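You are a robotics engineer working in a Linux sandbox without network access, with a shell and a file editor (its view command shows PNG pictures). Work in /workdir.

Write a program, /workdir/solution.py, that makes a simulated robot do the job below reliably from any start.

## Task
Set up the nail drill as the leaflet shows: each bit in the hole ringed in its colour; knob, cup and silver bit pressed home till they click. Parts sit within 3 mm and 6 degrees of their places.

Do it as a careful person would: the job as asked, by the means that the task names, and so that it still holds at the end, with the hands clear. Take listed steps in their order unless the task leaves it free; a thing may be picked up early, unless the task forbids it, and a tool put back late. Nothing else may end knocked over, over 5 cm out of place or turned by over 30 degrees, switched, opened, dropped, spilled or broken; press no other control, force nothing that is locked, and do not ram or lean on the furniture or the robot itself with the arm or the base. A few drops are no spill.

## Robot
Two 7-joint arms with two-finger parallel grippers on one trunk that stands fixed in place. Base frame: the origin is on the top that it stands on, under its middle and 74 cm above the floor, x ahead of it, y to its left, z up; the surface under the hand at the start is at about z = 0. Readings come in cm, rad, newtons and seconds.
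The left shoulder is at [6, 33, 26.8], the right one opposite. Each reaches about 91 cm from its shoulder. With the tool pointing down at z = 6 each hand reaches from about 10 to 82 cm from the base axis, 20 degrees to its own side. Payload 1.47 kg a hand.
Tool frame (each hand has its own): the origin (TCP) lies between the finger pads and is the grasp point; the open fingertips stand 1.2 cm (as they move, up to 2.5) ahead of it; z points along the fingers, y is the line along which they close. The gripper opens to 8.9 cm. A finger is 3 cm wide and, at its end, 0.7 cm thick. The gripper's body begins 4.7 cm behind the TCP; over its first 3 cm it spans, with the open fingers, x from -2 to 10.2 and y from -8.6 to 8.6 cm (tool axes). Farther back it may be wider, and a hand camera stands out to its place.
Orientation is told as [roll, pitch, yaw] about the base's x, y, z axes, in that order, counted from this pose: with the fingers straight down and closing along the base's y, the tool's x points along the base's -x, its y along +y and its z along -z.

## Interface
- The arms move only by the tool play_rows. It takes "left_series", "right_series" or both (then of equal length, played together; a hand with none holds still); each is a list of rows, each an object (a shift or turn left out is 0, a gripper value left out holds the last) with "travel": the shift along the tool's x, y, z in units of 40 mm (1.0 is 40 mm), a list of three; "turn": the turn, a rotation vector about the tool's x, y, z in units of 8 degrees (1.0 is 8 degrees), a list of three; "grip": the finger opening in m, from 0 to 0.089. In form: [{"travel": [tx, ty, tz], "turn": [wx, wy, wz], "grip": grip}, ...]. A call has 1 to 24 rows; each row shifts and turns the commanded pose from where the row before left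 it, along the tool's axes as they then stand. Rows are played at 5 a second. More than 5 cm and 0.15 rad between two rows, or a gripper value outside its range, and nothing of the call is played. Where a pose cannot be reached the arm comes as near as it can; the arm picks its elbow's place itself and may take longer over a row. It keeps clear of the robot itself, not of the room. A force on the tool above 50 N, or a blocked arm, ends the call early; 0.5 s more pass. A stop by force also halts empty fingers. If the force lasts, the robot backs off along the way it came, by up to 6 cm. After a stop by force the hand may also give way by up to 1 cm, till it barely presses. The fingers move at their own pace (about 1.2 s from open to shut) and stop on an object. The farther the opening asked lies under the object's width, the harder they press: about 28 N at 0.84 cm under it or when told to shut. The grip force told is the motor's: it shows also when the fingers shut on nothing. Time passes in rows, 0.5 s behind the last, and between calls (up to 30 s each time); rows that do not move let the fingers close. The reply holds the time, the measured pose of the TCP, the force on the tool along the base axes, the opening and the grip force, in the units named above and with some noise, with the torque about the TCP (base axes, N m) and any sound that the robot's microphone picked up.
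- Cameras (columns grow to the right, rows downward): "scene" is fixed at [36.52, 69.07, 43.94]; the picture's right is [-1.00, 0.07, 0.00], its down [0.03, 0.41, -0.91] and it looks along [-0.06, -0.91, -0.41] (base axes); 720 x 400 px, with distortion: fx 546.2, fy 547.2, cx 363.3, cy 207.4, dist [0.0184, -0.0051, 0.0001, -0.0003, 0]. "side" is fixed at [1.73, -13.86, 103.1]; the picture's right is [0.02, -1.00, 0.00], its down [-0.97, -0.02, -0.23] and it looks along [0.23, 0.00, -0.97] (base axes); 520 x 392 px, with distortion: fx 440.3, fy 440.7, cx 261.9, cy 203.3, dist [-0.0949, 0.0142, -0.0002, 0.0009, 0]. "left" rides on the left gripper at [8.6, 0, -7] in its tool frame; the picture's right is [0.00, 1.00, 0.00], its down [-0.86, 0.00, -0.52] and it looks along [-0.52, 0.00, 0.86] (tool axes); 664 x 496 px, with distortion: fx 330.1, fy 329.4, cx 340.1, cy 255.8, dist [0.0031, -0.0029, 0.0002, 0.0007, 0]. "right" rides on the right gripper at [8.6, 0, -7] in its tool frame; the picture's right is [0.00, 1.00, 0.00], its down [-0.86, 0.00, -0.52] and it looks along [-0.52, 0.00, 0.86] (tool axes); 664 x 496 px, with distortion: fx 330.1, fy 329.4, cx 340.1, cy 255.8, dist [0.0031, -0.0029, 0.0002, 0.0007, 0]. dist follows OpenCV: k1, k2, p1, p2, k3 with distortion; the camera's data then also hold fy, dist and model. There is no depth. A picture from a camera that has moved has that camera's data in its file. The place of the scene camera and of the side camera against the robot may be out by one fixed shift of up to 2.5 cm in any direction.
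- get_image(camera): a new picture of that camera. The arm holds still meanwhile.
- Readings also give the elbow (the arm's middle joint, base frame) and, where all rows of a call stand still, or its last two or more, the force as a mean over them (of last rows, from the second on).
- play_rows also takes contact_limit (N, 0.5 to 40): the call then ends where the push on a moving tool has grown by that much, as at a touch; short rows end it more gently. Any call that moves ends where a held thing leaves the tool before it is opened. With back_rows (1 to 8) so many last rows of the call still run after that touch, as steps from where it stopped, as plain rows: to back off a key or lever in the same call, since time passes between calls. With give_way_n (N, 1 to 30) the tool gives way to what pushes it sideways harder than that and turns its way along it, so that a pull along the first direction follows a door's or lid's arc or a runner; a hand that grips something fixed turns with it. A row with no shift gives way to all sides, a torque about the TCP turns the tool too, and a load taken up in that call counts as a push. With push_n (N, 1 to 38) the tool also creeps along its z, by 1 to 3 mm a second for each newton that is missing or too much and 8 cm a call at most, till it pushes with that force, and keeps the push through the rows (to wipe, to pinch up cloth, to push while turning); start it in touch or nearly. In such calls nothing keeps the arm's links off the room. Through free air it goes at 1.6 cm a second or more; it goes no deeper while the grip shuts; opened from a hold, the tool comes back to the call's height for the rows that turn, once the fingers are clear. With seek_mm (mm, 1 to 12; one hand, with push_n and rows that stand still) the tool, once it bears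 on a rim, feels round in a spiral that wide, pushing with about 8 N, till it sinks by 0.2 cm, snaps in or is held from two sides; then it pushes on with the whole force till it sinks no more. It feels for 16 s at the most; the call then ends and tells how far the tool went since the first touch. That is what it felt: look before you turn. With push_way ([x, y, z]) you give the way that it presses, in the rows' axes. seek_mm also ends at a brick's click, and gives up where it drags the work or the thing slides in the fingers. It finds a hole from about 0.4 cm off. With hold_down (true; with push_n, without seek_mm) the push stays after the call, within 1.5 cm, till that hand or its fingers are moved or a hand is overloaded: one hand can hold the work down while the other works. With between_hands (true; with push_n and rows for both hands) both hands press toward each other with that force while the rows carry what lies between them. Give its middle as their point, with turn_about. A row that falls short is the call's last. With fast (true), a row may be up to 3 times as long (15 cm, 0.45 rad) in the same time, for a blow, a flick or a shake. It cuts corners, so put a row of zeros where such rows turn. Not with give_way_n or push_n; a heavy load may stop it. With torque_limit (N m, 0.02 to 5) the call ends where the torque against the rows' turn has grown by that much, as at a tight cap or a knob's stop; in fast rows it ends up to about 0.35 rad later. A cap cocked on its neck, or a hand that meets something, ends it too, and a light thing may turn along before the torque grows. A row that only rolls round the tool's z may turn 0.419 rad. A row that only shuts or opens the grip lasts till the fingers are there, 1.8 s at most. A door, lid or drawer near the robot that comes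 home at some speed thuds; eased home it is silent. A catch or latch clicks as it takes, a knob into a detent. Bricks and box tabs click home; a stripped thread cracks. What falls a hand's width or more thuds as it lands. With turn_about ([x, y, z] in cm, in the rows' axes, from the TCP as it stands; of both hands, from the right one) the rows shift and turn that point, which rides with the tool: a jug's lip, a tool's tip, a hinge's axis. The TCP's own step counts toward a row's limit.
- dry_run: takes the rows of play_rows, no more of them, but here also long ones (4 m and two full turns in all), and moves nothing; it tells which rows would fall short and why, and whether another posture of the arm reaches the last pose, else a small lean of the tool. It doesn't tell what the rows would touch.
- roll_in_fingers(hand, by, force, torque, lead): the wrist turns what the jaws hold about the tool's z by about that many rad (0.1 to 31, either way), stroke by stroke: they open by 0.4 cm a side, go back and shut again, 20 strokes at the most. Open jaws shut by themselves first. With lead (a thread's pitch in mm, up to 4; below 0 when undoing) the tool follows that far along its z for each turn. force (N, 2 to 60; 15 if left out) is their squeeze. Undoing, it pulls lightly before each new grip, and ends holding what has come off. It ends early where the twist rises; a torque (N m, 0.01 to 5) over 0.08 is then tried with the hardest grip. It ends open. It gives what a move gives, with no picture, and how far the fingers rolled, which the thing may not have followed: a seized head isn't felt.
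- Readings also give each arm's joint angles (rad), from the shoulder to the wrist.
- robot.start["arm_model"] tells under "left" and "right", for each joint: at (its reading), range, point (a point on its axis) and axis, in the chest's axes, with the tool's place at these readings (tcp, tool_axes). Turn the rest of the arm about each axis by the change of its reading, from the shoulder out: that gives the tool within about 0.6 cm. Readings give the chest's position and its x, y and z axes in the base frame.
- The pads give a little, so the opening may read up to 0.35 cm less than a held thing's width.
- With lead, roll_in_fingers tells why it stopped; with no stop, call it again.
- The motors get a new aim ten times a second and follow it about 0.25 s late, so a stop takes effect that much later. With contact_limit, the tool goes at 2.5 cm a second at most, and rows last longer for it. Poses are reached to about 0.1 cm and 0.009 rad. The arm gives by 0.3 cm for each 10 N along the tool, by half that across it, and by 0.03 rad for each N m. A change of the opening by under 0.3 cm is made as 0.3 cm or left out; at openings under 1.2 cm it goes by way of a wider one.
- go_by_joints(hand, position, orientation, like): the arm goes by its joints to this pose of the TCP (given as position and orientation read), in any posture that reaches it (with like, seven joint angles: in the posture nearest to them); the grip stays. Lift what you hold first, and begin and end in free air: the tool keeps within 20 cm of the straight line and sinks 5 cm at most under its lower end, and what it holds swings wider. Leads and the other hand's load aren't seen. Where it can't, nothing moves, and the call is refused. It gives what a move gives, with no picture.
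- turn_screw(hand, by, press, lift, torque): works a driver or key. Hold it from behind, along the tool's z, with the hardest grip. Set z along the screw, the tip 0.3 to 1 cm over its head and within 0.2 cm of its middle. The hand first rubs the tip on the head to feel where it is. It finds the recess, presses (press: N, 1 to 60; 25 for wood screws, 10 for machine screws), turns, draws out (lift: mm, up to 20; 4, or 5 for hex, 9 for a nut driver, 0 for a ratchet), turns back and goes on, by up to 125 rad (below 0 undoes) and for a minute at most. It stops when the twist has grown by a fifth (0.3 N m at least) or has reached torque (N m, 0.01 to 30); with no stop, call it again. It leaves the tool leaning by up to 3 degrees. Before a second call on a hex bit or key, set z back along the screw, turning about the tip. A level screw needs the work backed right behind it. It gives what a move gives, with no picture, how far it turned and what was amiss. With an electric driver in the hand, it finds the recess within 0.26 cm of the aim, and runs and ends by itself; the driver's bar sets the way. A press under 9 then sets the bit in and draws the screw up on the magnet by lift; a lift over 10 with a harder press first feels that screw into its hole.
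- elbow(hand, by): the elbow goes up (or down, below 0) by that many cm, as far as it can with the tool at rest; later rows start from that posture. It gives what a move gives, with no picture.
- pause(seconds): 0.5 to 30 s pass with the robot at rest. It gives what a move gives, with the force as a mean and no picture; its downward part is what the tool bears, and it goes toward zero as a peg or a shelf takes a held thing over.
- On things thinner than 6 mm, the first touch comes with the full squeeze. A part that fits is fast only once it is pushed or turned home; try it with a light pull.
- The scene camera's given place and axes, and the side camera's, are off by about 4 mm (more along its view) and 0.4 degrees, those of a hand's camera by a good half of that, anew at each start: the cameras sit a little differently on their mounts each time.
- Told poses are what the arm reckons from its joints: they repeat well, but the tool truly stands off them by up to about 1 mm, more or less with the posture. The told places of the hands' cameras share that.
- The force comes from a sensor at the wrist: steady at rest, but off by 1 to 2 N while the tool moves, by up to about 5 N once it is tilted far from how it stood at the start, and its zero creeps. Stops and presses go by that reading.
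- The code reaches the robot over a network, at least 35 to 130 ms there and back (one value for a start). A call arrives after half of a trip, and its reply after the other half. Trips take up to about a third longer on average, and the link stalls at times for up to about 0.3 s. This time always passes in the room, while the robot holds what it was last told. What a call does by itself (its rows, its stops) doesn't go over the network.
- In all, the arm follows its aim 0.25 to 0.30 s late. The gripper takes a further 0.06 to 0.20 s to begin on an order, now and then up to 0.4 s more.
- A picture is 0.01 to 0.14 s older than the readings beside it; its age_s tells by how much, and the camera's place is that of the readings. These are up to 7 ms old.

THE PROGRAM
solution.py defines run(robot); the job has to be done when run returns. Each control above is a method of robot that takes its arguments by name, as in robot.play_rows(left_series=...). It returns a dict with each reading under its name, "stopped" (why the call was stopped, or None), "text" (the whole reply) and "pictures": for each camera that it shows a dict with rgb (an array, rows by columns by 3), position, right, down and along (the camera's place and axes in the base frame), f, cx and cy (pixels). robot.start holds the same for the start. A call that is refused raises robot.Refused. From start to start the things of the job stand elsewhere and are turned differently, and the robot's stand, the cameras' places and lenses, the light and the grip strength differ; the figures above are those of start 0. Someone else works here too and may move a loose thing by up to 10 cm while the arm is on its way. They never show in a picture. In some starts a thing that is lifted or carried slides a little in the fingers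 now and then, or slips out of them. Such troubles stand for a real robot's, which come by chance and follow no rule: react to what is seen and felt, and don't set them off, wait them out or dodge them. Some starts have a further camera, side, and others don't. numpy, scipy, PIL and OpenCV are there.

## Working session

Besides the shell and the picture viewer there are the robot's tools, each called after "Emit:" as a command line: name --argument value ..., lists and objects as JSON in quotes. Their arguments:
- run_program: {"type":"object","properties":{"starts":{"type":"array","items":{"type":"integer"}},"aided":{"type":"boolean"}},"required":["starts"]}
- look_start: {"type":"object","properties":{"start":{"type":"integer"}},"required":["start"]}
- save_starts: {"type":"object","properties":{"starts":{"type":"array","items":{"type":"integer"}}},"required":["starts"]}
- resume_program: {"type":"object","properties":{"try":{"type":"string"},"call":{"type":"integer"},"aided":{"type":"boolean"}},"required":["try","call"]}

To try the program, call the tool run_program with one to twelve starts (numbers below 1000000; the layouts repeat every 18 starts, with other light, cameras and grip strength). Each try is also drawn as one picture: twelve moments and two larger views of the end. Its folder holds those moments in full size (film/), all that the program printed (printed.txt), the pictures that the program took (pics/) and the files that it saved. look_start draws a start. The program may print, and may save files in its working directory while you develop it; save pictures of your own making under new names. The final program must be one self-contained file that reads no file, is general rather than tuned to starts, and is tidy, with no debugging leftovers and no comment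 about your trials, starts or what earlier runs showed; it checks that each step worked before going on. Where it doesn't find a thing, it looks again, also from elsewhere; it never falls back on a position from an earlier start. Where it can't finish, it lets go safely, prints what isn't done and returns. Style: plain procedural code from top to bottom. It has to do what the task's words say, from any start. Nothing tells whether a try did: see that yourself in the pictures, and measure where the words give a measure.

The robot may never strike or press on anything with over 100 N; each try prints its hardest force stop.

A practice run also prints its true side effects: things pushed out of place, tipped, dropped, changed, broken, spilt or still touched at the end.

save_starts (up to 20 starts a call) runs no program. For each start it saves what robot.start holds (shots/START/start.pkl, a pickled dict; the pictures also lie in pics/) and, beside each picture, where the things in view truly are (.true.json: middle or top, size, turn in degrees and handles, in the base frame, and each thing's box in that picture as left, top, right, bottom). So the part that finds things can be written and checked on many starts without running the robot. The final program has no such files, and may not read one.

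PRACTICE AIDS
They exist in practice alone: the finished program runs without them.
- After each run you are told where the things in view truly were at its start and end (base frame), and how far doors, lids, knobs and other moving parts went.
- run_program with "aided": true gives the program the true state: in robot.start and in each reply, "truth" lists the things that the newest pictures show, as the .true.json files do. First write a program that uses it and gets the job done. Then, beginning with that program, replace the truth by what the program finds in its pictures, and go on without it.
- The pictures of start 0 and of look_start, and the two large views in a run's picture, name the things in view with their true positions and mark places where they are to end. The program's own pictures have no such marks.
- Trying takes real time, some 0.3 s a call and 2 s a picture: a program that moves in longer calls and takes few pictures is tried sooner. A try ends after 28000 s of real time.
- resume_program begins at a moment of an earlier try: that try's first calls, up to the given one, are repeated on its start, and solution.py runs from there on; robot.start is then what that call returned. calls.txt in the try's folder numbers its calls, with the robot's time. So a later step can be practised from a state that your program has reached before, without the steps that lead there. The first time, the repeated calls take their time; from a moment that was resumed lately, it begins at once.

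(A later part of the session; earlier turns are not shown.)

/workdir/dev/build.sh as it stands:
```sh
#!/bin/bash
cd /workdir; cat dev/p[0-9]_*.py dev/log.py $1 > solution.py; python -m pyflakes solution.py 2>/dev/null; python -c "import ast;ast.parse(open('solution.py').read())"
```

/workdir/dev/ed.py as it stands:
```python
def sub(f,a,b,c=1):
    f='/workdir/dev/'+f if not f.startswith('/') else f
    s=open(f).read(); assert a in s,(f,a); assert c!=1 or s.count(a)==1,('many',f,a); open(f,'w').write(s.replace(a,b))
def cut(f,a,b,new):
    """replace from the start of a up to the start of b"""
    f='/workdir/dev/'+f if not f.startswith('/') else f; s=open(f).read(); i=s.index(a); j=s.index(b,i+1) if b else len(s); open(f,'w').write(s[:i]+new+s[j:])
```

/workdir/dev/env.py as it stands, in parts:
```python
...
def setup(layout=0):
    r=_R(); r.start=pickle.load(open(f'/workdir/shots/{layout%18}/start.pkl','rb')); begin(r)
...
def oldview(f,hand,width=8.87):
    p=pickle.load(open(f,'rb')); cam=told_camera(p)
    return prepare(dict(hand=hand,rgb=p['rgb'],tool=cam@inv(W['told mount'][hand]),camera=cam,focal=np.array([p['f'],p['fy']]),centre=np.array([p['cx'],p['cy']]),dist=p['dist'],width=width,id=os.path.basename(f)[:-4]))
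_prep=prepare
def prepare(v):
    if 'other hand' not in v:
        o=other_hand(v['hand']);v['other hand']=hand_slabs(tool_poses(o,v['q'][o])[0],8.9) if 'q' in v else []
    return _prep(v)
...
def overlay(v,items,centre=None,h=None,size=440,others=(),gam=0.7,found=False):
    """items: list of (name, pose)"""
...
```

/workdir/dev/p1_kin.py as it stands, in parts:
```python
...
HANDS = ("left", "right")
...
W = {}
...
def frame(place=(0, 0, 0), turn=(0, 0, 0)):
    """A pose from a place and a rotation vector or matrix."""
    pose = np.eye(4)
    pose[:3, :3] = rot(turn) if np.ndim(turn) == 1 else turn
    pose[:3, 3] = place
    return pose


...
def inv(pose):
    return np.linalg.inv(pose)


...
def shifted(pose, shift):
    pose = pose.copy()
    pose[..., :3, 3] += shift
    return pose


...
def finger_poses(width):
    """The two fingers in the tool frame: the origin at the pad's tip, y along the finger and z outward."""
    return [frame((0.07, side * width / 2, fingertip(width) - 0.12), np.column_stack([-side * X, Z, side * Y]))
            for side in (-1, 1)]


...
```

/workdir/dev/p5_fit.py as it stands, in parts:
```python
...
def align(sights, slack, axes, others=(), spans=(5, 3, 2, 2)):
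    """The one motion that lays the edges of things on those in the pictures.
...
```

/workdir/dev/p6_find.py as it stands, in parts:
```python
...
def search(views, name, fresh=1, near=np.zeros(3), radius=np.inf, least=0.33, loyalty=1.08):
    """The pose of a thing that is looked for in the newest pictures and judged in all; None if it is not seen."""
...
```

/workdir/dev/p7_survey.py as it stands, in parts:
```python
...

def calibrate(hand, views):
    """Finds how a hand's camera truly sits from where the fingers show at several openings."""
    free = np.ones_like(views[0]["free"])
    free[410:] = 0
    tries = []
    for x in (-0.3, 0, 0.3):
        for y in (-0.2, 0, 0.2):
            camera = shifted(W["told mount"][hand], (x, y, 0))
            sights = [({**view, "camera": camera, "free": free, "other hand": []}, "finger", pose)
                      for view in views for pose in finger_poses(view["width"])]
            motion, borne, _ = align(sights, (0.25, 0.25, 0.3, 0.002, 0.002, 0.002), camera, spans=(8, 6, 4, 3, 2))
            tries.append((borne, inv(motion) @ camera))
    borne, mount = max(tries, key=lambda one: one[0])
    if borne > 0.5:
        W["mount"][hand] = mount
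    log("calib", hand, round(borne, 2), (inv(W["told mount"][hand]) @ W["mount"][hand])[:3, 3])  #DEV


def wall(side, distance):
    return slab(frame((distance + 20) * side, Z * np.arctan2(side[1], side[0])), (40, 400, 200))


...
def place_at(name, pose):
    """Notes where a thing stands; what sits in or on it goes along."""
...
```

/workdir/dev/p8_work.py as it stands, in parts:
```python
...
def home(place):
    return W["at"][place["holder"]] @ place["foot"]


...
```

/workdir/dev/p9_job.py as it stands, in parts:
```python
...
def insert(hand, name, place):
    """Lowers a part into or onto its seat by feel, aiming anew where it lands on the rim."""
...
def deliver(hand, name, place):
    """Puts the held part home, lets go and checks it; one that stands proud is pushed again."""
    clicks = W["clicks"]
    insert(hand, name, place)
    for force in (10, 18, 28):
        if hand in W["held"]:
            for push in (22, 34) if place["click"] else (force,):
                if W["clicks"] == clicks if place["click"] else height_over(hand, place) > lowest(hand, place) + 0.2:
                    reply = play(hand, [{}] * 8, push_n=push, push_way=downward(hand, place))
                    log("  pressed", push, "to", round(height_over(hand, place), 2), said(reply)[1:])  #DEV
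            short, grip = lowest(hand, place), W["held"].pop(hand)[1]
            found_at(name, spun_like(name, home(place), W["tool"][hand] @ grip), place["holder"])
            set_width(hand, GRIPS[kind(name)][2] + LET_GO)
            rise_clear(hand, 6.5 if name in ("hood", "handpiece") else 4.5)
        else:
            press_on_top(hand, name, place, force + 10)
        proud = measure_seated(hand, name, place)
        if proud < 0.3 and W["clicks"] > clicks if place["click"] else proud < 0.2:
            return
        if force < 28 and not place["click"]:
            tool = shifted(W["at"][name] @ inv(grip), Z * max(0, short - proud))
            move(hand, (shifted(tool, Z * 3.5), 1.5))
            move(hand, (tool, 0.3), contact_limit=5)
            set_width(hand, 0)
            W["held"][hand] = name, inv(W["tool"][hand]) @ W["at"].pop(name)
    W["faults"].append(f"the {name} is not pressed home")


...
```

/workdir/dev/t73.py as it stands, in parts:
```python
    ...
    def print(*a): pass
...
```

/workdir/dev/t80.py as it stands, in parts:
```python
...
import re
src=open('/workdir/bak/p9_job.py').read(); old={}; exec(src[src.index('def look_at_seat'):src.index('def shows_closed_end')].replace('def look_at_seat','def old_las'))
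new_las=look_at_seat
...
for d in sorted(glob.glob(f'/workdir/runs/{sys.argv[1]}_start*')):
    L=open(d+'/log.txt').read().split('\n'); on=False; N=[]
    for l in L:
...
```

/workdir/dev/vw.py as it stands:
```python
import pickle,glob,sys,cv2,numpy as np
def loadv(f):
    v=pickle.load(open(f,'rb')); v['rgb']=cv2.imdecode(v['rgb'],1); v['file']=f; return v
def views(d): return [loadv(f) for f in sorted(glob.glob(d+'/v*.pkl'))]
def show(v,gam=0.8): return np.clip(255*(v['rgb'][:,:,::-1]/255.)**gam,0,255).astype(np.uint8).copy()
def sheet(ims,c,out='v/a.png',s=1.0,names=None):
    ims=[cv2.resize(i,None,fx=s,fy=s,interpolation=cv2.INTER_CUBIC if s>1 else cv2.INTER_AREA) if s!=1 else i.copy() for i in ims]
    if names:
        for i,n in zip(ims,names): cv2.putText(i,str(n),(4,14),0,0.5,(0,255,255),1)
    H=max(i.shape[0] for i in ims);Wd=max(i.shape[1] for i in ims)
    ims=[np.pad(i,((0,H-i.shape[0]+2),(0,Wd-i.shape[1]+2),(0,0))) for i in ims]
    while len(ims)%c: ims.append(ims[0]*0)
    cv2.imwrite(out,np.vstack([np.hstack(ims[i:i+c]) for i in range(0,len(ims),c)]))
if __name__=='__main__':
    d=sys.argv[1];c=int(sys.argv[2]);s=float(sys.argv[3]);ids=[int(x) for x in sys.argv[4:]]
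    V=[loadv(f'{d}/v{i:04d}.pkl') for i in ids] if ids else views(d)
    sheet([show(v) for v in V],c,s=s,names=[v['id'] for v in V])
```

```bash
cd /workdir && cat > dev/t82.py <<'E'
exec(open('/workdir/dev/env.py').read())
d=f'/workdir/runs/{sys.argv[1]}'; setup(int(d.split('start')[1])); ims=[]
V=[loadv(f) for f in sorted(glob.glob(d+'/v*.pkl'))[:7]]
M=V[6]['mount']
for hand in HANDS:
  for v in [v for v in V[:6] if v['hand']==hand]:
    v=prepare(v); v['camera']=M[hand]; v['free'][:]=1; v['other hand']=[]
    ims.append(overlay(v,[('finger',p) for p in finger_poses(v['width'])],np.array([340,330]),230,640)[150:520])
sheet(ims[::3]+ims[1::3]+ims[2::3],2)
E
python3 dev/t82.py 030_start102
```

```text
(no output)
```

View /workdir/v/a.png

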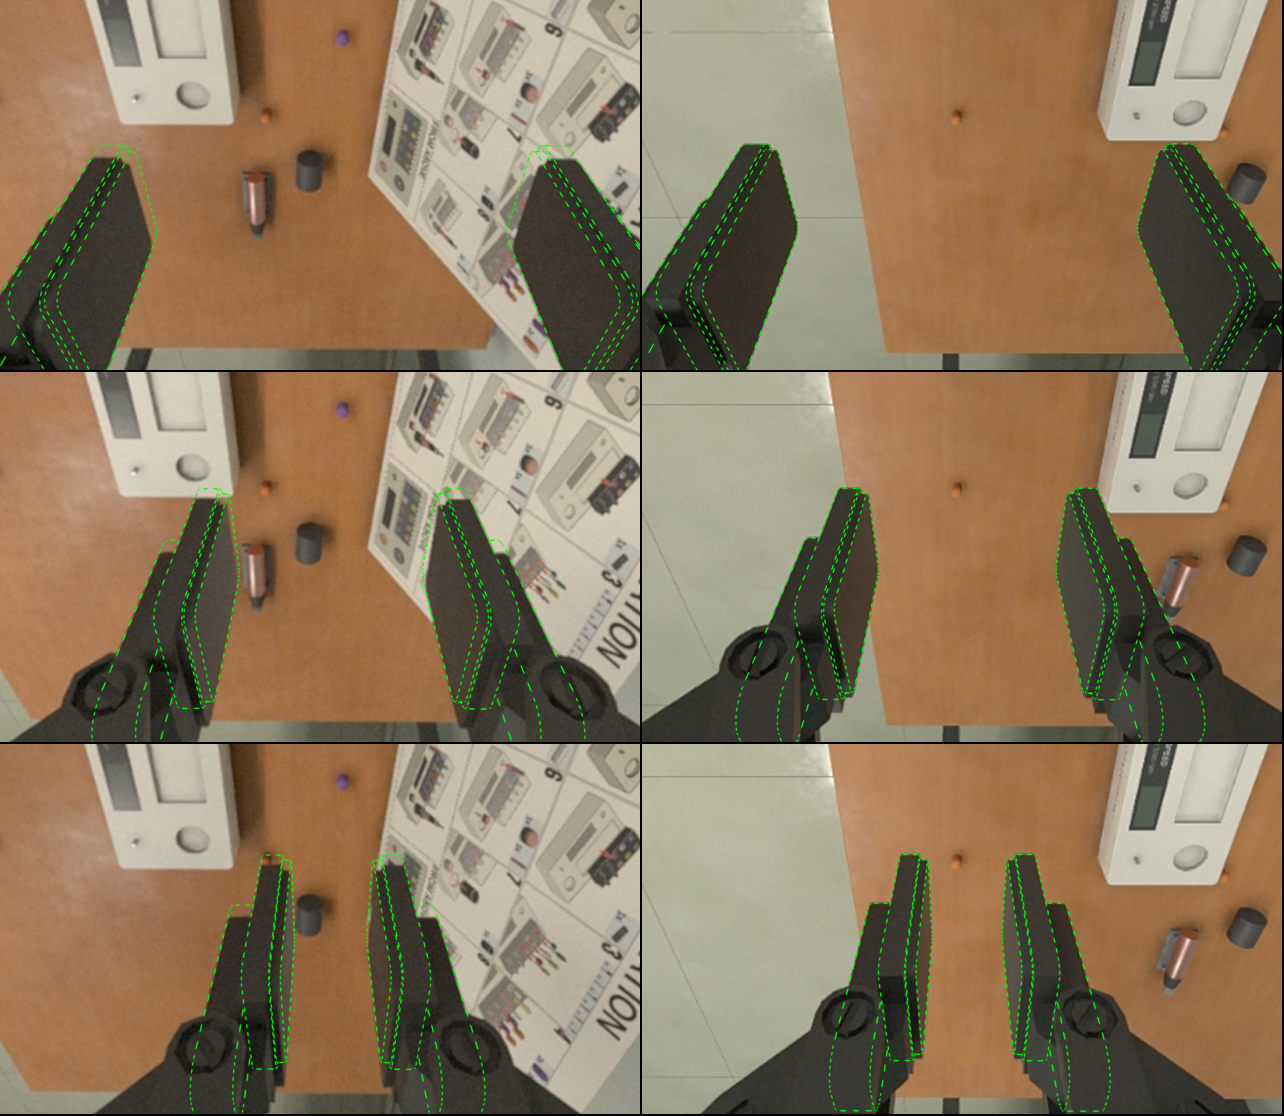

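```bash
cd /workdir && python3 - <<'E'
import sys; sys.path.insert(0,'dev')
from ed import *
cut('p7_survey.py','def calibrate','def wall','''def calibrate(hand, views):
    """Finds how a hand's camera truly sits from where the fingers show at several openings."""
    free = np.ones_like(views[0]["free"])
    free[410:] = 0
    best, mount = 0.5, W["told mount"][hand]
    for across, down, along in ((0.25, 0.35, 0), (0, 0.25, 0.45)):
        for camera in shifted(mount, np.unique(np.array(list(np.ndindex(3, 3, 3))) * (across, down, along), axis=0)
                              @ mount[:3, :3].T - mount[:3, :3] @ (across, down, along)):
            sights = [({**view, "camera": camera, "free": free, "other hand": []}, "finger", pose)
                      for view in views for pose in finger_poses(view["width"])]
            motion, borne, _ = align(sights, (0.25, 0.25, 0.3, 0.002, 0.002, 0.002), camera, spans=(8, 6, 4, 3, 2))
            if borne > best:
                best, W["mount"][hand] = borne, inv(motion) @ camera
        mount = shifted(mount, W["mount"][hand][:3, 3] - mount[:3, 3])
    log("calib", hand, round(best, 2), (inv(W["told mount"][hand]) @ W["mount"][hand])[:3, 3])  #DEV


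''')
E
grep -n "def shifted" -A8 dev/p1_kin.py
cat > dev/t83.py <<'E'
exec(open('/workdir/dev/env.py').read())
out=[]
def log(*a): out.append(a)
for d in sorted(glob.glob('/workdir/runs/0[23]*_start*')):
    fs=sorted(glob.glob(d+'/v*.pkl'))[:6]
    L=[l[l.index('calib'):].strip() for l in open(d+'/log.txt') if 'calib' in l] if os.path.exists(d+'/log.txt') else []
    if len(L)!=2 or len(fs)<6: continue
    V=[prepare(loadv(f)) for f in fs]
    for h,l in zip(HANDS,L):
        W['told mount'][h]=V[0]['mount'][h]; W['mount'][h]=V[0]['mount'][h]; t=time.time()
        calibrate(h,[v for v in V if v['hand']==h]); o=out[-1]
        old=np.array(l[l.index('[')+1:-1].split(),float)
        print(d[14:],l[6:],'| new',o[2],o[3].round(2),'diff %.2f'%np.linalg.norm(old-o[3]),'t%.1f'%(time.time()-t),flush=True)
E
python3 dev/t83.py > v/t83.txt; wc -l v/t83.txt; awk '{for(i=1;i<=NF;i++) if($i=="diff" && $(i+1)>0.06) print}' v/t83.txt; awk '{for(i=1;i<=NF;i++) if($i=="new") print $(i+1)}' v/t83.txt | sort -n | head -8 | xargs
```

```text
51:def shifted(pose, shift):
52-    pose = pose.copy()
53-    pose[..., :3, 3] += shift
54-    return pose
55-
56-
57-def turn_between(a, b):
58-    return Rotation.from_matrix(b[..., :3, :3] @ np.swapaxes(a[..., :3, :3], -1, -2)).as_rotvec()
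59-
0 v/t83.txt
Traceback (most recent call last):
  File "/workdir/dev/t83.py", line 11, in <module>
    calibrate(h,[v for v in V if v['hand']==h]); o=out[-1]
    ~~~~~~~~~^^^^^^^^^^^^^^^^^^^^^^^^^^^^^^^^^^
  File "/workdir/dev/p7_survey.py", line 16, in calibrate
    for camera in shifted(mount, np.unique(np.array(list(np.ndindex(3, 3, 3))) * (across, down, along), axis=0)
                  ~~~~~~~^^^^^^^^^^^^^^^^^^^^^^^^^^^^^^^^^^^^^^^^^^^^^^^^^^^^^^^^^^^^^^^^^^^^^^^^^^^^^^^^^^^^^^
  File "/workdir/dev/p1_kin.py", line 53, in shifted
    pose[..., :3, 3] += shift
ValueError: non-broadcastable output operand with shape (3,) doesn't match the broadcast shape (9,3)
```

```bash
cd /workdir && python3 - <<'E'
import sys; sys.path.insert(0,'dev')
from ed import *
cut('p7_survey.py','def calibrate','def wall','''def calibrate(hand, views):
    """Finds how a hand's camera truly sits from where the fingers show at several openings."""
    free, best = np.ones_like(views[0]["free"]), 0.5
    free[410:] = 0
    for shift in [(x, y, z) for x in (-0.3, 0, 0.3) for y in (-0.55, -0.2, 0.2, 0.55) for z in (-0.4, 0.4)]:
        camera = W["told mount"][hand] @ frame(shift)
        sights = [({**view, "camera": camera, "free": free, "other hand": []}, "finger", pose)
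                  for view in views for pose in finger_poses(view["width"])]
        motion, borne, _ = align(sights, (0.25, 0.25, 0.3, 0.002, 0.002, 0.002), camera, spans=(8, 6, 4, 3, 2))
        if borne > best:
            best, W["mount"][hand] = borne, inv(motion) @ camera
    log("calib", hand, round(best, 2), (inv(W["told mount"][hand]) @ W["mount"][hand])[:3, 3])  #DEV


''')
E
python3 dev/t83.py > v/t83.txt; wc -l v/t83.txt; awk '{for(i=1;i<=NF;i++) if($i=="diff" && $(i+1)>0.06) print}' v/t83.txt; awk '{for(i=1;i<=NF;i++) if($i=="new") print $(i+1)}' v/t83.txt | sort -n | head -8 | xargs; tail -2 v/t83.txt
```

```text
78 v/t83.txt
020_start8 right 0.6 [ 0.11 -0.15 -0.52] | new 0.65 [ 0.11  0.06 -0.86] diff 0.40 t0.9
023_start41 right 0.58 [-0.03  0.14 -0.16] | new 0.76 [-0.04  0.39 -0.57] diff 0.48 t0.9
030_start102 left 0.65 [-0.27  0.14  0.33] | new 0.8 [-0.27 -0.07  0.68] diff 0.41 t0.9
0.65 0.72 0.74 0.74 0.74 0.75 0.76 0.76
030_start105 left 0.78 [-0.05  0.24  0.17] | new 0.78 [-0.05  0.24  0.17] diff 0.00 t0.9
030_start105 right 0.8 [0.12 0.27 0.37] | new 0.8 [0.12 0.27 0.37] diff 0.00 t0.8
```

```bash
cd /workdir && sed -i 's/for x in (-0.3, 0, 0.3) for y in (-0.55, -0.2, 0.2, 0.55) for z in (-0.4, 0.4)\]/for x in (-0.4, 0, 0.4) for y in (-0.55, -0.2, 0.2, 0.55) for z in (-0.9, -0.3, 0.3, 0.9)]/' dev/p7_survey.py && python3 dev/t83.py > v/t83.txt; awk '{for(i=1;i<=NF;i++) if($i=="diff" && $(i+1)>0.06) print}' v/t83.txt; awk '{for(i=1;i<=NF;i++) if($i=="new") print $(i+1)}' v/t83.txt | sort -n | head -8 | xargs; python3 - <<'E'
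import re,numpy as np
A=np.array([re.search(r'new [\d.]+ \[(.*?)\]',l)[1].split() for l in open('/workdir/v/t83.txt')],float); print(A.mean(0),A.std(0),A.min(0),A.max(0))
E
```

```text
020_start10 right 0.74 [ 0.13  0.24 -0.18] | new 0.5 [0. 0. 0.] diff 0.33 t1.7
020_start11 left 0.77 [-0.19 -0.12 -0.06] | new 0.5 [0. 0. 0.] diff 0.23 t1.8
020_start8 right 0.6 [ 0.11 -0.15 -0.52] | new 0.74 [ 0.11  0.1  -0.93] diff 0.48 t2.0
023_start37 left 0.86 [-0.16 -0.06  0.04] | new 0.5 [0. 0. 0.] diff 0.18 t2.0
023_start41 right 0.58 [-0.03  0.14 -0.16] | new 0.76 [-0.04  0.39 -0.57] diff 0.48 t1.9
030_start102 left 0.65 [-0.27  0.14  0.33] | new 0.8 [-0.27 -0.07  0.68] diff 0.41 t2.1
030_start103 right 0.85 [-0.16  0.1  -0.58] | new 0.5 [ 0. -0.  0.] diff 0.61 t2.9
0.5 0.5 0.5 0.5 0.53 0.72 0.74 0.74
[ 0.03179487  0.03423077 -0.08628205] [0.13724154 0.13148578 0.28330064] [-0.28 -0.4  -0.93] [0.39 0.39 0.68]
```

```bash
cd /workdir && python3 - <<'E'
import sys; sys.path.insert(0,'dev')
from ed import *
cut('p7_survey.py','    for shift in [(x, y, z)','        camera = W["told','''    for shift in (np.array(list(np.ndindex(7, 5, 5))) - (3, 2, 2)) * (0.14, 0.25, 0.45):
''')
E
(time python3 dev/t83.py > v/t83.txt) 2>&1 | grep real; awk '{for(i=1;i<=NF;i++) if($i=="diff" && $(i+1)>0.06) print}' v/t83.txt; awk '{for(i=1;i<=NF;i++) if($i=="new") print $(i+1)}' v/t83.txt | sort -n | head -8 | xargs; wc -l v/t83.txt
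```

```text
Still running in the background as job /tmp/bash_jobs.1000/5d6f159e232d (pid 4830).
```

```bash
cat /tmp/bash_jobs.1000/5d6f159e232d/stdout
```

```text
real	10m5.786s
020_start8 right 0.6 [ 0.11 -0.15 -0.52] | new 0.75 [ 0.11  0.1  -0.93] diff 0.48 t10.6
023_start41 right 0.58 [-0.03  0.14 -0.16] | new 0.76 [-0.03  0.38 -0.56] diff 0.47 t7.5
030_start102 left 0.65 [-0.27  0.14  0.33] | new 0.81 [-0.27 -0.07  0.68] diff 0.41 t6.6
0.73 0.75 0.75 0.75 0.75 0.75 0.76 0.76
78 v/t83.txt
```

```bash
cd /workdir && sed -e 's/^    setup(int(d.split(.start.)\[1\])); base=None/    setup(int(d.split("start")[1])); base=None\n    if "102" not in d: continue\n    V=[prepare(loadv(f)) for f in sorted(glob.glob(d+"\/v*.pkl"))[:3]]; W["told mount"]=V[0]["mount"]; calibrate("left",V); ML=W["mount"]["left"]\n    if len(sys.argv)>2: look_at_seat=old_las/' -e 's/h=a\[.hand.\]; it=/h=a["hand"]; a["camera"]=a["tool"]@ML; it=/' dev/t80.py > dev/t80b.py; python3 dev/t80b.py 030 2>&1 | sed -E 's/.*\| new/new/' > v/1.txt; python3 dev/t80b.py 030 old 2>&1 | sed -E 's/.*\| new/old/' > v/2.txt; paste v/1.txt v/2.txt
```

```text
new 0.63 [ 0.35 -0.44  8.48] [-0.01 -0.  ]	old 0.59 [ 0.43 -0.58  8.57] [-0.01 -0.  ]
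new 0.61 [-0.12  0.19  4.67] [ 0. -0.]	old 0.56 [-0.12 -0.07  4.79] [0. 0.]
new 0.59 [-0.35  0.08  4.38] [ 0.02 -0.04]	old 0.57 [-0.31 -0.15  4.27] [ 0.02 -0.04]
new 0.64 [-0.75 -0.19  4.51] [ 0.02 -0.05]	old 0.56 [-0.98 -0.58  4.62] [ 0.02 -0.05]
new 0.65 [-0.62 -0.01  4.54] [ 0.03 -0.04]	old 0.3 [-0.5   0.16  4.31] [ 0.02 -0.05]
new 0.64 [-1.13 -0.17  4.36] [ 0.02 -0.04]	old 0.58 [-0.66 -0.22  4.01] [ 0.02 -0.04]
new 0.64 [-1.03 -0.01  4.25] [ 0.02 -0.05]	old 0.56 [-0.51  0.06  4.53] [ 0.02 -0.05]
new 0.63 [-0.58 -0.31  3.16] [-0.01 -0.02]	old 0.57 [-0.63 -0.41  2.98] [-0.01 -0.02]
new 0.54 [-0.17 -0.06  0.47] [-0.02 -0.02]	old 0.49 [-0.01  0.02  0.02] [-0. -0.]
```

```bash
cd /workdir && python3 - <<'E'
import sys; sys.path.insert(0,'dev')
from ed import *
sub('p9_job.py','''        if proud < 0.3 and W["clicks"] > clicks if place["click"] else proud < 0.2:
            return
''','''        if place["click"] and W["clicks"] > clicks and proud < 0.3:
            return place_at(name, home(place))
        if not place["click"] and proud < 0.2:
            return
''')
E
cat dev/x6.py; cat dev/res.sh; cat dev/slips.py | head -30
```

```text
_set_in, _travel, _recover = set_in, travel, recover
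_D = {}


def travel(hand, goal):
    if hand in W["held"] and _D.get("drop") == W["held"][hand][0]:
        way = route(hand, goal)
        if way is not None:
            name = _D.pop("drop")
            pts = [W["q"][hand]] + way
            qs = np.vstack([sweep(a, b) for a, b in zip(pts, pts[1:])])
            owner = np.concatenate([[i] * len(sweep(a, b)) for i, (a, b) in enumerate(zip(pts, pts[1:]))])
            k = int(_D["dice"].uniform(0.1, 1) * (len(qs) - 1))
            for q in way[:owner[k]] + [qs[k]]:
                swing(hand, q)
            log("RES drop", name, round(k / len(qs), 2), pp(W["tool"][hand] @ W["held"][hand][1]))
            set_width(hand, GRIPS[kind(name)][2] + 1.5)
            raise Trouble("dropped on purpose")
    _travel(hand, goal)


def recover():
    _recover()
    if _time.time() - _D["t0"] > 800:
        raise Trouble("dev timeout")


def set_in(name, place):
    dice = _D.setdefault("dice", np.random.default_rng(int(abs(W["at"]["base"][1, 3]) * 1e5)))
    _D["t0"] = _time.time()
    _D["drop"] = name if dice.random() < {"hood": 1, "block": 0.3, "cup": 0.5, "knob": 0.5, "handpiece": 0.5}.get(name, 0.25) else None
    faults, drop = len(W["faults"]), _D["drop"]
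    try:
        _set_in(name, place)
    except Trouble as trouble:
        W["faults"].append(str(trouble))
        let_go_safely()
    log("RES", name, "dropped" if drop else "", W["faults"][faults:] or "ok", round(_time.time() - _D["t0"]))
#!/bin/bash
# res.sh rundir call [steps]
cd /workdir; dev/build.sh $4; printf "RESUME = '/workdir/runs/$1/c%04d.pkl'\nLEFT = [${3:-99}]\n" $2 >> solution.py; ls runs/$1/c$(printf %04d $2).pkl
import glob,re,sys
for d in sorted(glob.glob('runs/*')):
    name='';out=[]
    L=open(d+'/log.txt').read().split('\n')
    for i,l in enumerate(L):
        m=re.search(r'\] plan ([a-z 12]+?) (left|right)',l)
        if m: name=m.group(1)
        if 'held thing left' in l and 'TROUBLE' not in l:
            pos=re.search(r'\] +(\w+) (\w) (\d+) .*?(\[[-\d., ]+\]) F',l)
            out.append(f"{name}@{l[1:5].strip()} {pos.group(1)} {pos.group(4)}")
    print(d[5:],'END' in ''.join(L[-3:]) and L[-2][30:80], out)
```

```bash
cd /workdir && cp dev/p*.py bak/ && dev/build.sh dev/x6.py && tail -3 solution.py
```

```text
        W["faults"].append(str(trouble))
        let_go_safely()
    log("RES", name, "dropped" if drop else "", W["faults"][faults:] or "ok", round(_time.time() - _D["t0"]))
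```

Emit:
run_program --starts '[54,55,60,61,63,71]' --aided true

```text
start 54: the program ran to its end; ended at 1829 s after 932 calls; force stops 0; side effects: none; picture: runs/031_start54/film.png
truly, at the start (base frame, cm): bit block middle [19.1, 13.6, 1.7], turned -96.0 degrees; green bullet bit middle [36.4, 12.8, 3.0], turned 91.0 degrees; yellow barrel bit middle [36.2, 22.4, 2.8], turned 91.0 degrees; pink cone bit middle [36.5, 6.4, 2.8], turned 91.0 degrees; blue ball bit middle [6.2, -7.1, 0.4], turned 63.0 degrees; white flame bit middle [36.4, 9.6, 2.8], turned 91.0 degrees; red drum bit middle [62.1, 4.4, 0.6], turned -24.0 degrees; wire brush middle [36.5, 3.3, 3.7], turned 91.0 degrees; orange sanding sleeve middle [39.8, -20.1, 1.0], turned 155.0 degrees; orange sanding sleeve middle [19.6, -16.3, 1.0], turned 48.0 degrees; purple sanding sleeve middle [15.2, -20.1, 1.0], turned 161.0 degrees; purple sanding sleeve middle [22.6, -47.7, 1.0], turned 38.0 degrees; clear hood middle [46.0, 12.8, 2.8], turned -81.0 degrees; drill handpiece middle [38.2, -36.1, 1.8], turned -21.0 degrees; speed knob middle [17.9, -52.0, 0.9], turned 120.0 degrees; charging cup middle [14.1, -8.6, 1.8], turned -48.0 degrees
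truly, at the end (base frame, cm): bit block middle [32.5, -11.2, 6.1], turned -90.0 degrees; green bullet bit middle [33.8, -5.5, 7.3], turned 22.0 degrees; yellow barrel bit middle [33.9, -8.4, 7.1], turned -1.0 degrees; pink cone bit middle [34.0, -11.2, 7.1], turned 135.0 degrees; blue ball bit middle [30.9, -5.4, 6.8], turned 80.0 degrees; white flame bit middle [31.0, -8.2, 7.1], turned 42.0 degrees; red drum bit middle [31.0, -11.2, 6.8], turned -96.0 degrees; wire brush middle [26.5, -5.0, 6.3], turned 65.0 degrees; orange sanding sleeve middle [34.0, -17.0, 7.4], turned -131.0 degrees; orange sanding sleeve middle [34.0, -14.1, 7.4], turned -113.0 degrees; purple sanding sleeve middle [31.0, -17.0, 7.4], turned 157.0 degrees; purple sanding sleeve middle [31.0, -14.1, 7.4], turned -121.0 degrees; clear hood middle [61.7, 31.9, 7.9], turned -33.0 degrees; drill handpiece middle [32.9, -23.5, 10.6], turned 3.0 degrees; speed knob middle [26.7, -23.5, 5.9], turned -54.0 degrees; charging cup middle [32.9, -23.5, 6.4], turned -78.0 degrees
dropped on purpose
dropped on purpose
the yellow bit has to be taken anew
dropped on purpose
the orange sleeve 1 cannot be come at
dropped on purpose
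dropped on purpose
the hood has to be taken anew
the hood has to be taken anew
the hood is not where it was
the hood is not where it was
the hood is not where it was
the hood is not where it was
the hood is not where it was
the hood is not where it was
the hood is not where it was
the hood is not where it was
the hood is not where it was
dropped on purpose
the cup has to be taken anew
dropped on purpose
there is no way to take the handpiece
there is no way to take the handpiece
there is no way to take the handpiece
there is no way to take the handpiece
there is no way to take the handpiece
there is no way to take the handpiece
the handpiece has to be taken anew
the handpiece is not where it was
the fingers did not close on the silver bit
Not done: the hood could not be set in

start 55: the program ran to its end; ended at 1763 s after 899 calls; force stops 0; side effects: none; picture: runs/031_start55/film.png
truly, at the start (base frame, cm): bit block middle [4.5, -18.0, 1.7], turned 136.0 degrees; green bullet bit middle [34.9, 3.1, 3.0], turned 91.0 degrees; yellow barrel bit middle [34.7, 12.7, 2.8], turned 91.0 degrees; pink cone bit middle [35.0, -3.3, 2.8], turned 91.0 degrees; blue ball bit middle [29.6, -2.9, 0.4], turned 23.0 degrees; white flame bit middle [34.9, -0.1, 2.8], turned 91.0 degrees; red drum bit middle [24.8, 7.4, 0.6], turned 15.0 degrees; wire brush middle [35.0, -6.4, 3.7], turned 91.0 degrees; orange sanding sleeve middle [36.4, -52.9, 1.0], turned 13.0 degrees; orange sanding sleeve middle [28.8, -44.5, 1.0], turned 81.0 degrees; purple sanding sleeve middle [33.1, -51.4, 1.0], turned 111.0 degrees; purple sanding sleeve middle [28.5, -60.3, 1.0], turned -76.0 degrees; clear hood middle [46.8, 6.2, 2.8], turned 91.0 degrees; drill handpiece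 middle [40.5, -46.9, 1.8], turned -1.0 degrees; speed knob middle [18.5, -48.6, 0.9], turned 57.0 degrees; charging cup middle [47.5, -41.0, 1.8], turned 150.0 degrees
truly, at the end (base frame, cm): bit block middle [32.5, -21.3, 6.1], turned -89.0 degrees; green bullet bit middle [34.1, -15.4, 7.3], turned -157.0 degrees; yellow barrel bit middle [34.0, -18.3, 7.1], turned 91.0 degrees; pink cone bit middle [34.1, -21.3, 7.1], turned 90.0 degrees; blue ball bit middle [31.1, -15.4, 6.8], turned 98.0 degrees; white flame bit middle [32.2, -9.1, 0.7], turned 3.0 degrees; red drum bit middle [32.7, -8.5, 0.4], turned -87.0 degrees; wire brush middle [26.4, -15.1, 6.3], turned 105.0 degrees; orange sanding sleeve middle [34.1, -27.0, 7.4], turned 111.0 degrees; orange sanding sleeve middle [34.1, -24.2, 7.4], turned -96.0 degrees; purple sanding sleeve middle [31.1, -24.2, 7.4], turned 179.0 degrees; purple sanding sleeve middle [31.1, -27.0, 7.4], turned -52.0 degrees; clear hood middle [32.5, -21.3, 7.8], turned -90.0 degrees; drill handpiece middle [33.0, -33.6, 10.6], turned -146.0 degrees; speed knob middle [26.8, -33.6, 5.9], turned -134.0 degrees; charging cup middle [33.0, -33.5, 6.4], turned -115.0 degrees
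dropped on purpose
there is no way to take the red bit
there is no way to take the red bit
there is no way to take the red bit
there is no way to take the red bit
there is no way to take the red bit
there is no way to take the red bit
there is no way to take the red bit
there is no way to take the red bit
there is no way to take the red bit
there is no way to take the red bit
there is no way to take the red bit
dropped on purpose
the fingers did not close on the white bit
the fingers did not close on the white bit
the fingers did not close on the white bit
the fingers did not close on the white bit
the fingers did not close on the white bit
the fingers did not close on the white bit
the fingers did not close on the white bit
there is no way to take the white bit
the fingers did not close on the white bit
there is no way to take the white bit
the fingers did not close on the white bit
dropped on purpose
dropped on purpose
dropped on purpose
there is no way to take the silver bit
there is no way to take the silver bit
there is no way to take the silver bit
there is no way to take the silver bit
there is no way to take the silver bit
there is no way to take the silver bit
the silver bit is not where it was
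there is no way to take the silver bit
there is no way to take the silver bit
there is no way to take the silver bit
there is no way to take the silver bit
Not done: the red bit could not be set in; the white bit could not be set in; the silver bit could not be set in

start 60: the program ran to its end; ended at 1956 s after 900 calls; force stops 0; side effects: none; picture: runs/031_start60/film.png
truly, at the start (base frame, cm): bit block middle [9.5, 15.7, 1.7], turned 81.0 degrees; green bullet bit middle [38.1, 12.1, 3.0], turned 88.0 degrees; yellow barrel bit middle [38.4, 21.7, 2.8], turned 88.0 degrees; pink cone bit middle [37.9, 5.7, 2.8], turned 88.0 degrees; white flame bit middle [38.0, 8.9, 2.8], turned 88.0 degrees; red drum bit middle [27.1, 9.4, 0.6], turned -153.0 degrees; wire brush middle [37.8, 2.6, 3.7], turned 88.0 degrees; orange sanding sleeve middle [36.3, -32.9, 1.0], turned 61.0 degrees; orange sanding sleeve middle [15.7, -28.2, 1.0], turned -157.0 degrees; purple sanding sleeve middle [25.4, -30.9, 1.0], turned 70.0 degrees; purple sanding sleeve middle [29.6, -31.9, 1.0], turned 52.0 degrees; clear hood middle [47.2, -0.4, 2.8], turned 96.0 degrees; drill handpiece middle [30.5, -41.8, 1.8], turned -11.0 degrees; speed knob middle [18.4, -8.5, 0.9], turned 46.0 degrees; charging cup middle [17.0, -21.6, 1.8], turned 146.0 degrees; silver carbide bit middle [38.2, 15.3, 2.7], turned 88.0 degrees
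truly, at the end (base frame, cm): bit block middle [32.5, -11.2, 6.1], turned -90.0 degrees; green bullet bit middle [33.9, -5.4, 7.3], turned 136.0 degrees; yellow barrel bit middle [33.9, -8.3, 7.1], turned 23.0 degrees; pink cone bit middle [33.9, -11.1, 7.1], turned 135.0 degrees; red drum bit middle [30.9, -11.2, 6.8], turned 45.0 degrees; wire brush middle [26.5, -5.0, 6.3], turned -157.0 degrees; orange sanding sleeve middle [34.0, -17.0, 7.4], turned -28.0 degrees; orange sanding sleeve middle [34.0, -14.1, 7.4], turned 98.0 degrees; purple sanding sleeve middle [31.0, -17.0, 7.4], turned 101.0 degrees; purple sanding sleeve middle [31.0, -14.2, 7.4], turned 94.0 degrees; clear hood middle [32.5, -11.1, 7.8], turned 90.0 degrees; drill handpiece middle [50.1, 40.0, 1.2], turned -45.0 degrees; speed knob middle [46.2, -18.0, 1.4], turned 0.0 degrees; charging cup middle [13.0, -27.2, 1.8], turned 55.0 degrees; silver carbide bit middle [27.2, 5.0, 0.3], turned 132.0 degrees; handpiece rest middle [30.8, -40.5, 0.7], turned -101.0 degrees
dropped on purpose
the blue bit has to be taken anew
dropped on purpose
dropped on purpose
the hood has to be taken anew
the hood has to be taken anew
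dropped on purpose
stopped with the knob: stopped in row 6 (left hand): the held thing left the tool; the commanded pose is now the measured one
the knob has to be taken anew
the knob cannot be come at
the knob cannot be come at
the knob cannot be come at
the knob cannot be come at
the knob cannot be come at
the knob cannot be come at
there is no way to take the cup
there is no way to take the cup
there is no way to take the cup
there is no way to take the cup
there is no way to take the cup
there is no way to take the cup
there is no way to take the cup
there is no way to take the cup
there is no way to take the cup
there is no way to take the cup
there is no way to take the cup
there is no way to take the cup
there is no room to lay the handpiece down
there is no room to lay the handpiece down
there is no room to lay the handpiece down
there is no room to lay the handpiece down
there is no room to lay the handpiece down
there is no room to lay the handpiece down
there is no room to lay the handpiece down
there is no room to lay the handpiece down
there is no room to lay the handpiece down
there is no room to lay the handpiece down
there is no room to lay the handpiece down
there is no room to lay the handpiece down
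there is no room to lay the silver bit down
there is no room to lay the silver bit down
there is no room to lay the silver bit down
there is no room to lay the silver bit down
there is no room to lay the silver bit down
there is no room to lay the silver bit down
there is no room to lay the silver bit down
there is no room to lay the silver bit down
there is no room to lay the silver bit down
there is no room to lay the silver bit down
there is no room to lay the silver bit down
there is no room to lay the silver bit down
Not done: dev timeout; the cup could not be set in; the handpiece could not be set in; the silver bit could not be set in

start 61: the program ran to its end; ended at 1249 s after 723 calls; force stops 0; side effects: none; picture: runs/031_start61/film.png
truly, at the start (base frame, cm): bit block middle [13.3, 10.7, 1.7], turned -37.0 degrees; green bullet bit middle [34.6, 20.6, 3.0], turned 87.0 degrees; yellow barrel bit middle [35.0, 30.2, 2.8], turned 87.0 degrees; pink cone bit middle [34.2, 14.2, 2.8], turned 87.0 degrees; blue ball bit middle [44.5, 7.8, 0.4], turned -93.0 degrees; white flame bit middle [34.4, 17.4, 2.8], turned 87.0 degrees; red drum bit middle [21.8, 24.0, 0.6], turned -3.0 degrees; wire brush middle [34.1, 11.1, 3.7], turned 87.0 degrees; orange sanding sleeve middle [46.5, -8.3, 1.0], turned 86.0 degrees; orange sanding sleeve middle [17.2, -10.7, 1.0], turned 168.0 degrees; purple sanding sleeve middle [33.2, -26.8, 1.0], turned 6.0 degrees; purple sanding sleeve middle [27.3, -26.2, 1.0], turned -31.0 degrees; clear hood middle [48.4, 29.9, 2.8], turned 40.0 degrees; drill handpiece middle [44.8, -23.1, 1.8], turned -2.0 degrees; speed knob middle [42.0, -12.4, 0.9], turned 77.0 degrees; charging cup middle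 [39.7, -35.1, 1.8], turned 146.0 degrees
truly, at the end (base frame, cm): bit block middle [32.5, -1.2, 6.1], turned -90.0 degrees; green bullet bit middle [33.9, 4.5, 7.3], turned -158.0 degrees; yellow barrel bit middle [34.0, 1.6, 7.1], turned 113.0 degrees; pink cone bit middle [34.3, 8.8, 0.5], turned 93.0 degrees; blue ball bit middle [31.1, 4.6, 6.8], turned -69.0 degrees; white flame bit middle [31.1, 1.8, 7.1], turned 50.0 degrees; red drum bit middle [31.0, -1.1, 6.8], turned 84.0 degrees; wire brush middle [26.5, 5.0, 6.3], turned -45.0 degrees; orange sanding sleeve middle [34.0, -7.0, 7.4], turned -45.0 degrees; orange sanding sleeve middle [34.0, -4.1, 7.4], turned 163.0 degrees; purple sanding sleeve middle [31.1, -7.0, 7.4], turned -160.0 degrees; purple sanding sleeve middle [31.0, -4.1, 7.4], turned 6.0 degrees; clear hood middle [32.6, -1.1, 7.8], turned -90.0 degrees; drill handpiece middle [32.9, -13.5, 10.6], turned -124.0 degrees; speed knob middle [26.7, -13.5, 5.9], turned 26.0 degrees; charging cup middle [32.9, -13.5, 6.4], turned -89.0 degrees
dropped on purpose
dropped on purpose
dropped on purpose
dropped on purpose
dropped on purpose
there is no way to take the hood
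the hood cannot be come at
dropped on purpose
Not done: the pink bit is not found

start 63: the program ran to its end; ended at 296 s after 127 calls; force stops 0; side effects: none; picture: runs/031_start63/film.png
truly, at the start (base frame, cm): bit block middle [22.2, 16.9, 1.7], turned 32.0 degrees; green bullet bit middle [37.4, 11.1, 3.0], turned 86.0 degrees; yellow barrel bit middle [38.1, 20.7, 2.8], turned 86.0 degrees; pink cone bit middle [36.9, 4.7, 2.8], turned 86.0 degrees; blue ball bit middle [20.3, -5.4, 0.4], turned -11.0 degrees; white flame bit middle [37.1, 7.9, 2.8], turned 86.0 degrees; red drum bit middle [27.8, 32.5, 0.6], turned -154.0 degrees; wire brush middle [36.7, 1.6, 3.7], turned 86.0 degrees; orange sanding sleeve middle [42.4, -32.9, 1.0], turned -160.0 degrees; orange sanding sleeve middle [43.4, -8.4, 1.0], turned -99.0 degrees; purple sanding sleeve middle [16.2, -31.4, 1.0], turned 6.0 degrees; purple sanding sleeve middle [14.2, -43.0, 1.0], turned -20.0 degrees; clear hood middle [51.4, 17.9, 2.8], turned -174.0 degrees; drill handpiece middle [34.4, -36.8, 1.8], turned 7.0 degrees; speed knob middle [3.3, -44.1, 0.9], turned 172.0 degrees; charging cup middle [27.6, -45.0, 1.8], turned -104.0 degrees
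truly, at the end (base frame, cm): bit block middle [31.7, 2.1, 4.5], turned -34.0 degrees; green bullet bit middle [37.4, 11.1, 3.0], turned 86.0 degrees; yellow barrel bit middle [38.1, 20.7, 2.8], turned 86.0 degrees; blue ball bit middle [20.3, -5.4, 0.4], turned -11.0 degrees; red drum bit middle [27.8, 32.5, 0.6], turned -154.0 degrees; wire brush middle [36.8, 2.0, 3.7], turned 86.0 degrees; orange sanding sleeve middle [42.4, -32.9, 1.0], turned -160.0 degrees; orange sanding sleeve middle [43.4, -8.4, 1.0], turned -99.0 degrees; purple sanding sleeve middle [16.2, -31.4, 1.0], turned 6.0 degrees; purple sanding sleeve middle [14.2, -43.0, 1.0], turned -20.0 degrees; clear hood middle [51.4, 17.9, 2.8], turned -174.0 degrees; drill handpiece middle [34.4, -36.8, 1.8], turned 7.0 degrees; speed knob middle [3.3, -44.1, 0.9], turned 172.0 degrees; charging cup middle [27.6, -45.0, 1.8], turned -104.0 degrees; nail drill leaflet middle [61.0, -18.5, 13.3], turned -83.0 degrees; handpiece rest middle [34.2, -35.4, 0.7], turned -83.0 degrees
dropped on purpose
Not done: the block is not found; the rings on the block cannot be read; the red bit is not set in; the blue bit is not set in; the green bit is not set in; the yellow bit is not set in; the pink bit is not set in; the white bit is not set in; the orange sleeve 1 is not set in; the purple sleeve 1 is not set in; the orange sleeve 2 is not set in; the purple sleeve 2 is not set in; the hood is not set in; the knob is not set in; the brush is not set in; the cup is not set in; the handpiece is not set in; the silver bit is not set in

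start 71: the program ran to its end; ended at 1502 s after 798 calls; force stops 0; side effects: none; picture: runs/031_start71/film.png
truly, at the start (base frame, cm): bit block middle [12.5, 17.6, 1.7], turned -104.0 degrees; green bullet bit middle [33.0, 24.7, 3.0], turned 89.0 degrees; yellow barrel bit middle [33.1, 34.3, 2.8], turned 89.0 degrees; pink cone bit middle [32.9, 18.3, 2.8], turned 89.0 degrees; blue ball bit middle [20.4, 3.3, 0.4], turned -136.0 degrees; white flame bit middle [32.9, 21.5, 2.8], turned 89.0 degrees; red drum bit middle [38.9, 37.4, 0.6], turned 57.0 degrees; wire brush middle [32.8, 15.2, 3.7], turned 89.0 degrees; orange sanding sleeve middle [44.0, -10.2, 1.0], turned -105.0 degrees; orange sanding sleeve middle [38.6, -37.1, 1.0], turned -26.0 degrees; purple sanding sleeve middle [23.7, -33.3, 1.0], turned -136.0 degrees; purple sanding sleeve middle [14.3, -20.3, 1.0], turned 129.0 degrees; clear hood middle [51.2, 19.0, 2.8], turned -137.0 degrees; drill handpiece middle [40.5, -28.2, 1.8], turned 15.0 degrees; speed knob middle [17.8, -32.3, 0.9], turned 120.0 degrees; charging cup middle [42.3, 5.6, 1.8], turned 143.0 degrees
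truly, at the end (base frame, cm): bit block middle [32.2, -1.3, 6.1], turned -90.0 degrees; green bullet bit middle [33.7, 4.5, 7.3], turned 19.0 degrees; yellow barrel bit middle [33.7, 1.7, 7.1], turned -78.0 degrees; pink cone bit middle [33.6, -1.4, 7.1], turned 45.0 degrees; blue ball bit middle [30.7, 4.4, 6.8], turned 162.0 degrees; white flame bit middle [30.7, 1.5, 7.1], turned -104.0 degrees; red drum bit middle [30.6, -1.2, 6.8], turned 92.0 degrees; wire brush middle [26.1, 4.9, 6.3], turned 90.0 degrees; orange sanding sleeve middle [33.7, -7.1, 7.4], turned -95.0 degrees; orange sanding sleeve middle [33.7, -4.2, 7.4], turned -82.0 degrees; purple sanding sleeve middle [30.8, -7.1, 7.4], turned -146.0 degrees; purple sanding sleeve middle [30.7, -4.2, 7.4], turned -165.0 degrees; clear hood middle [32.2, -1.3, 7.8], turned 90.0 degrees; drill handpiece middle [32.6, -13.6, 10.6], turned -123.0 degrees; speed knob middle [26.4, -13.6, 5.9], turned -15.0 degrees; charging cup middle [32.7, -13.6, 6.4], turned 107.0 degrees
dropped on purpose
the blue bit has to be taken anew
dropped on purpose
dropped on purpose
the white bit has to be taken anew
dropped on purpose
dropped on purpose
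dropped on purpose
the hood has to be taken anew
the hood has to be taken anew
dropped on purpose
The nail drill is set up.
```

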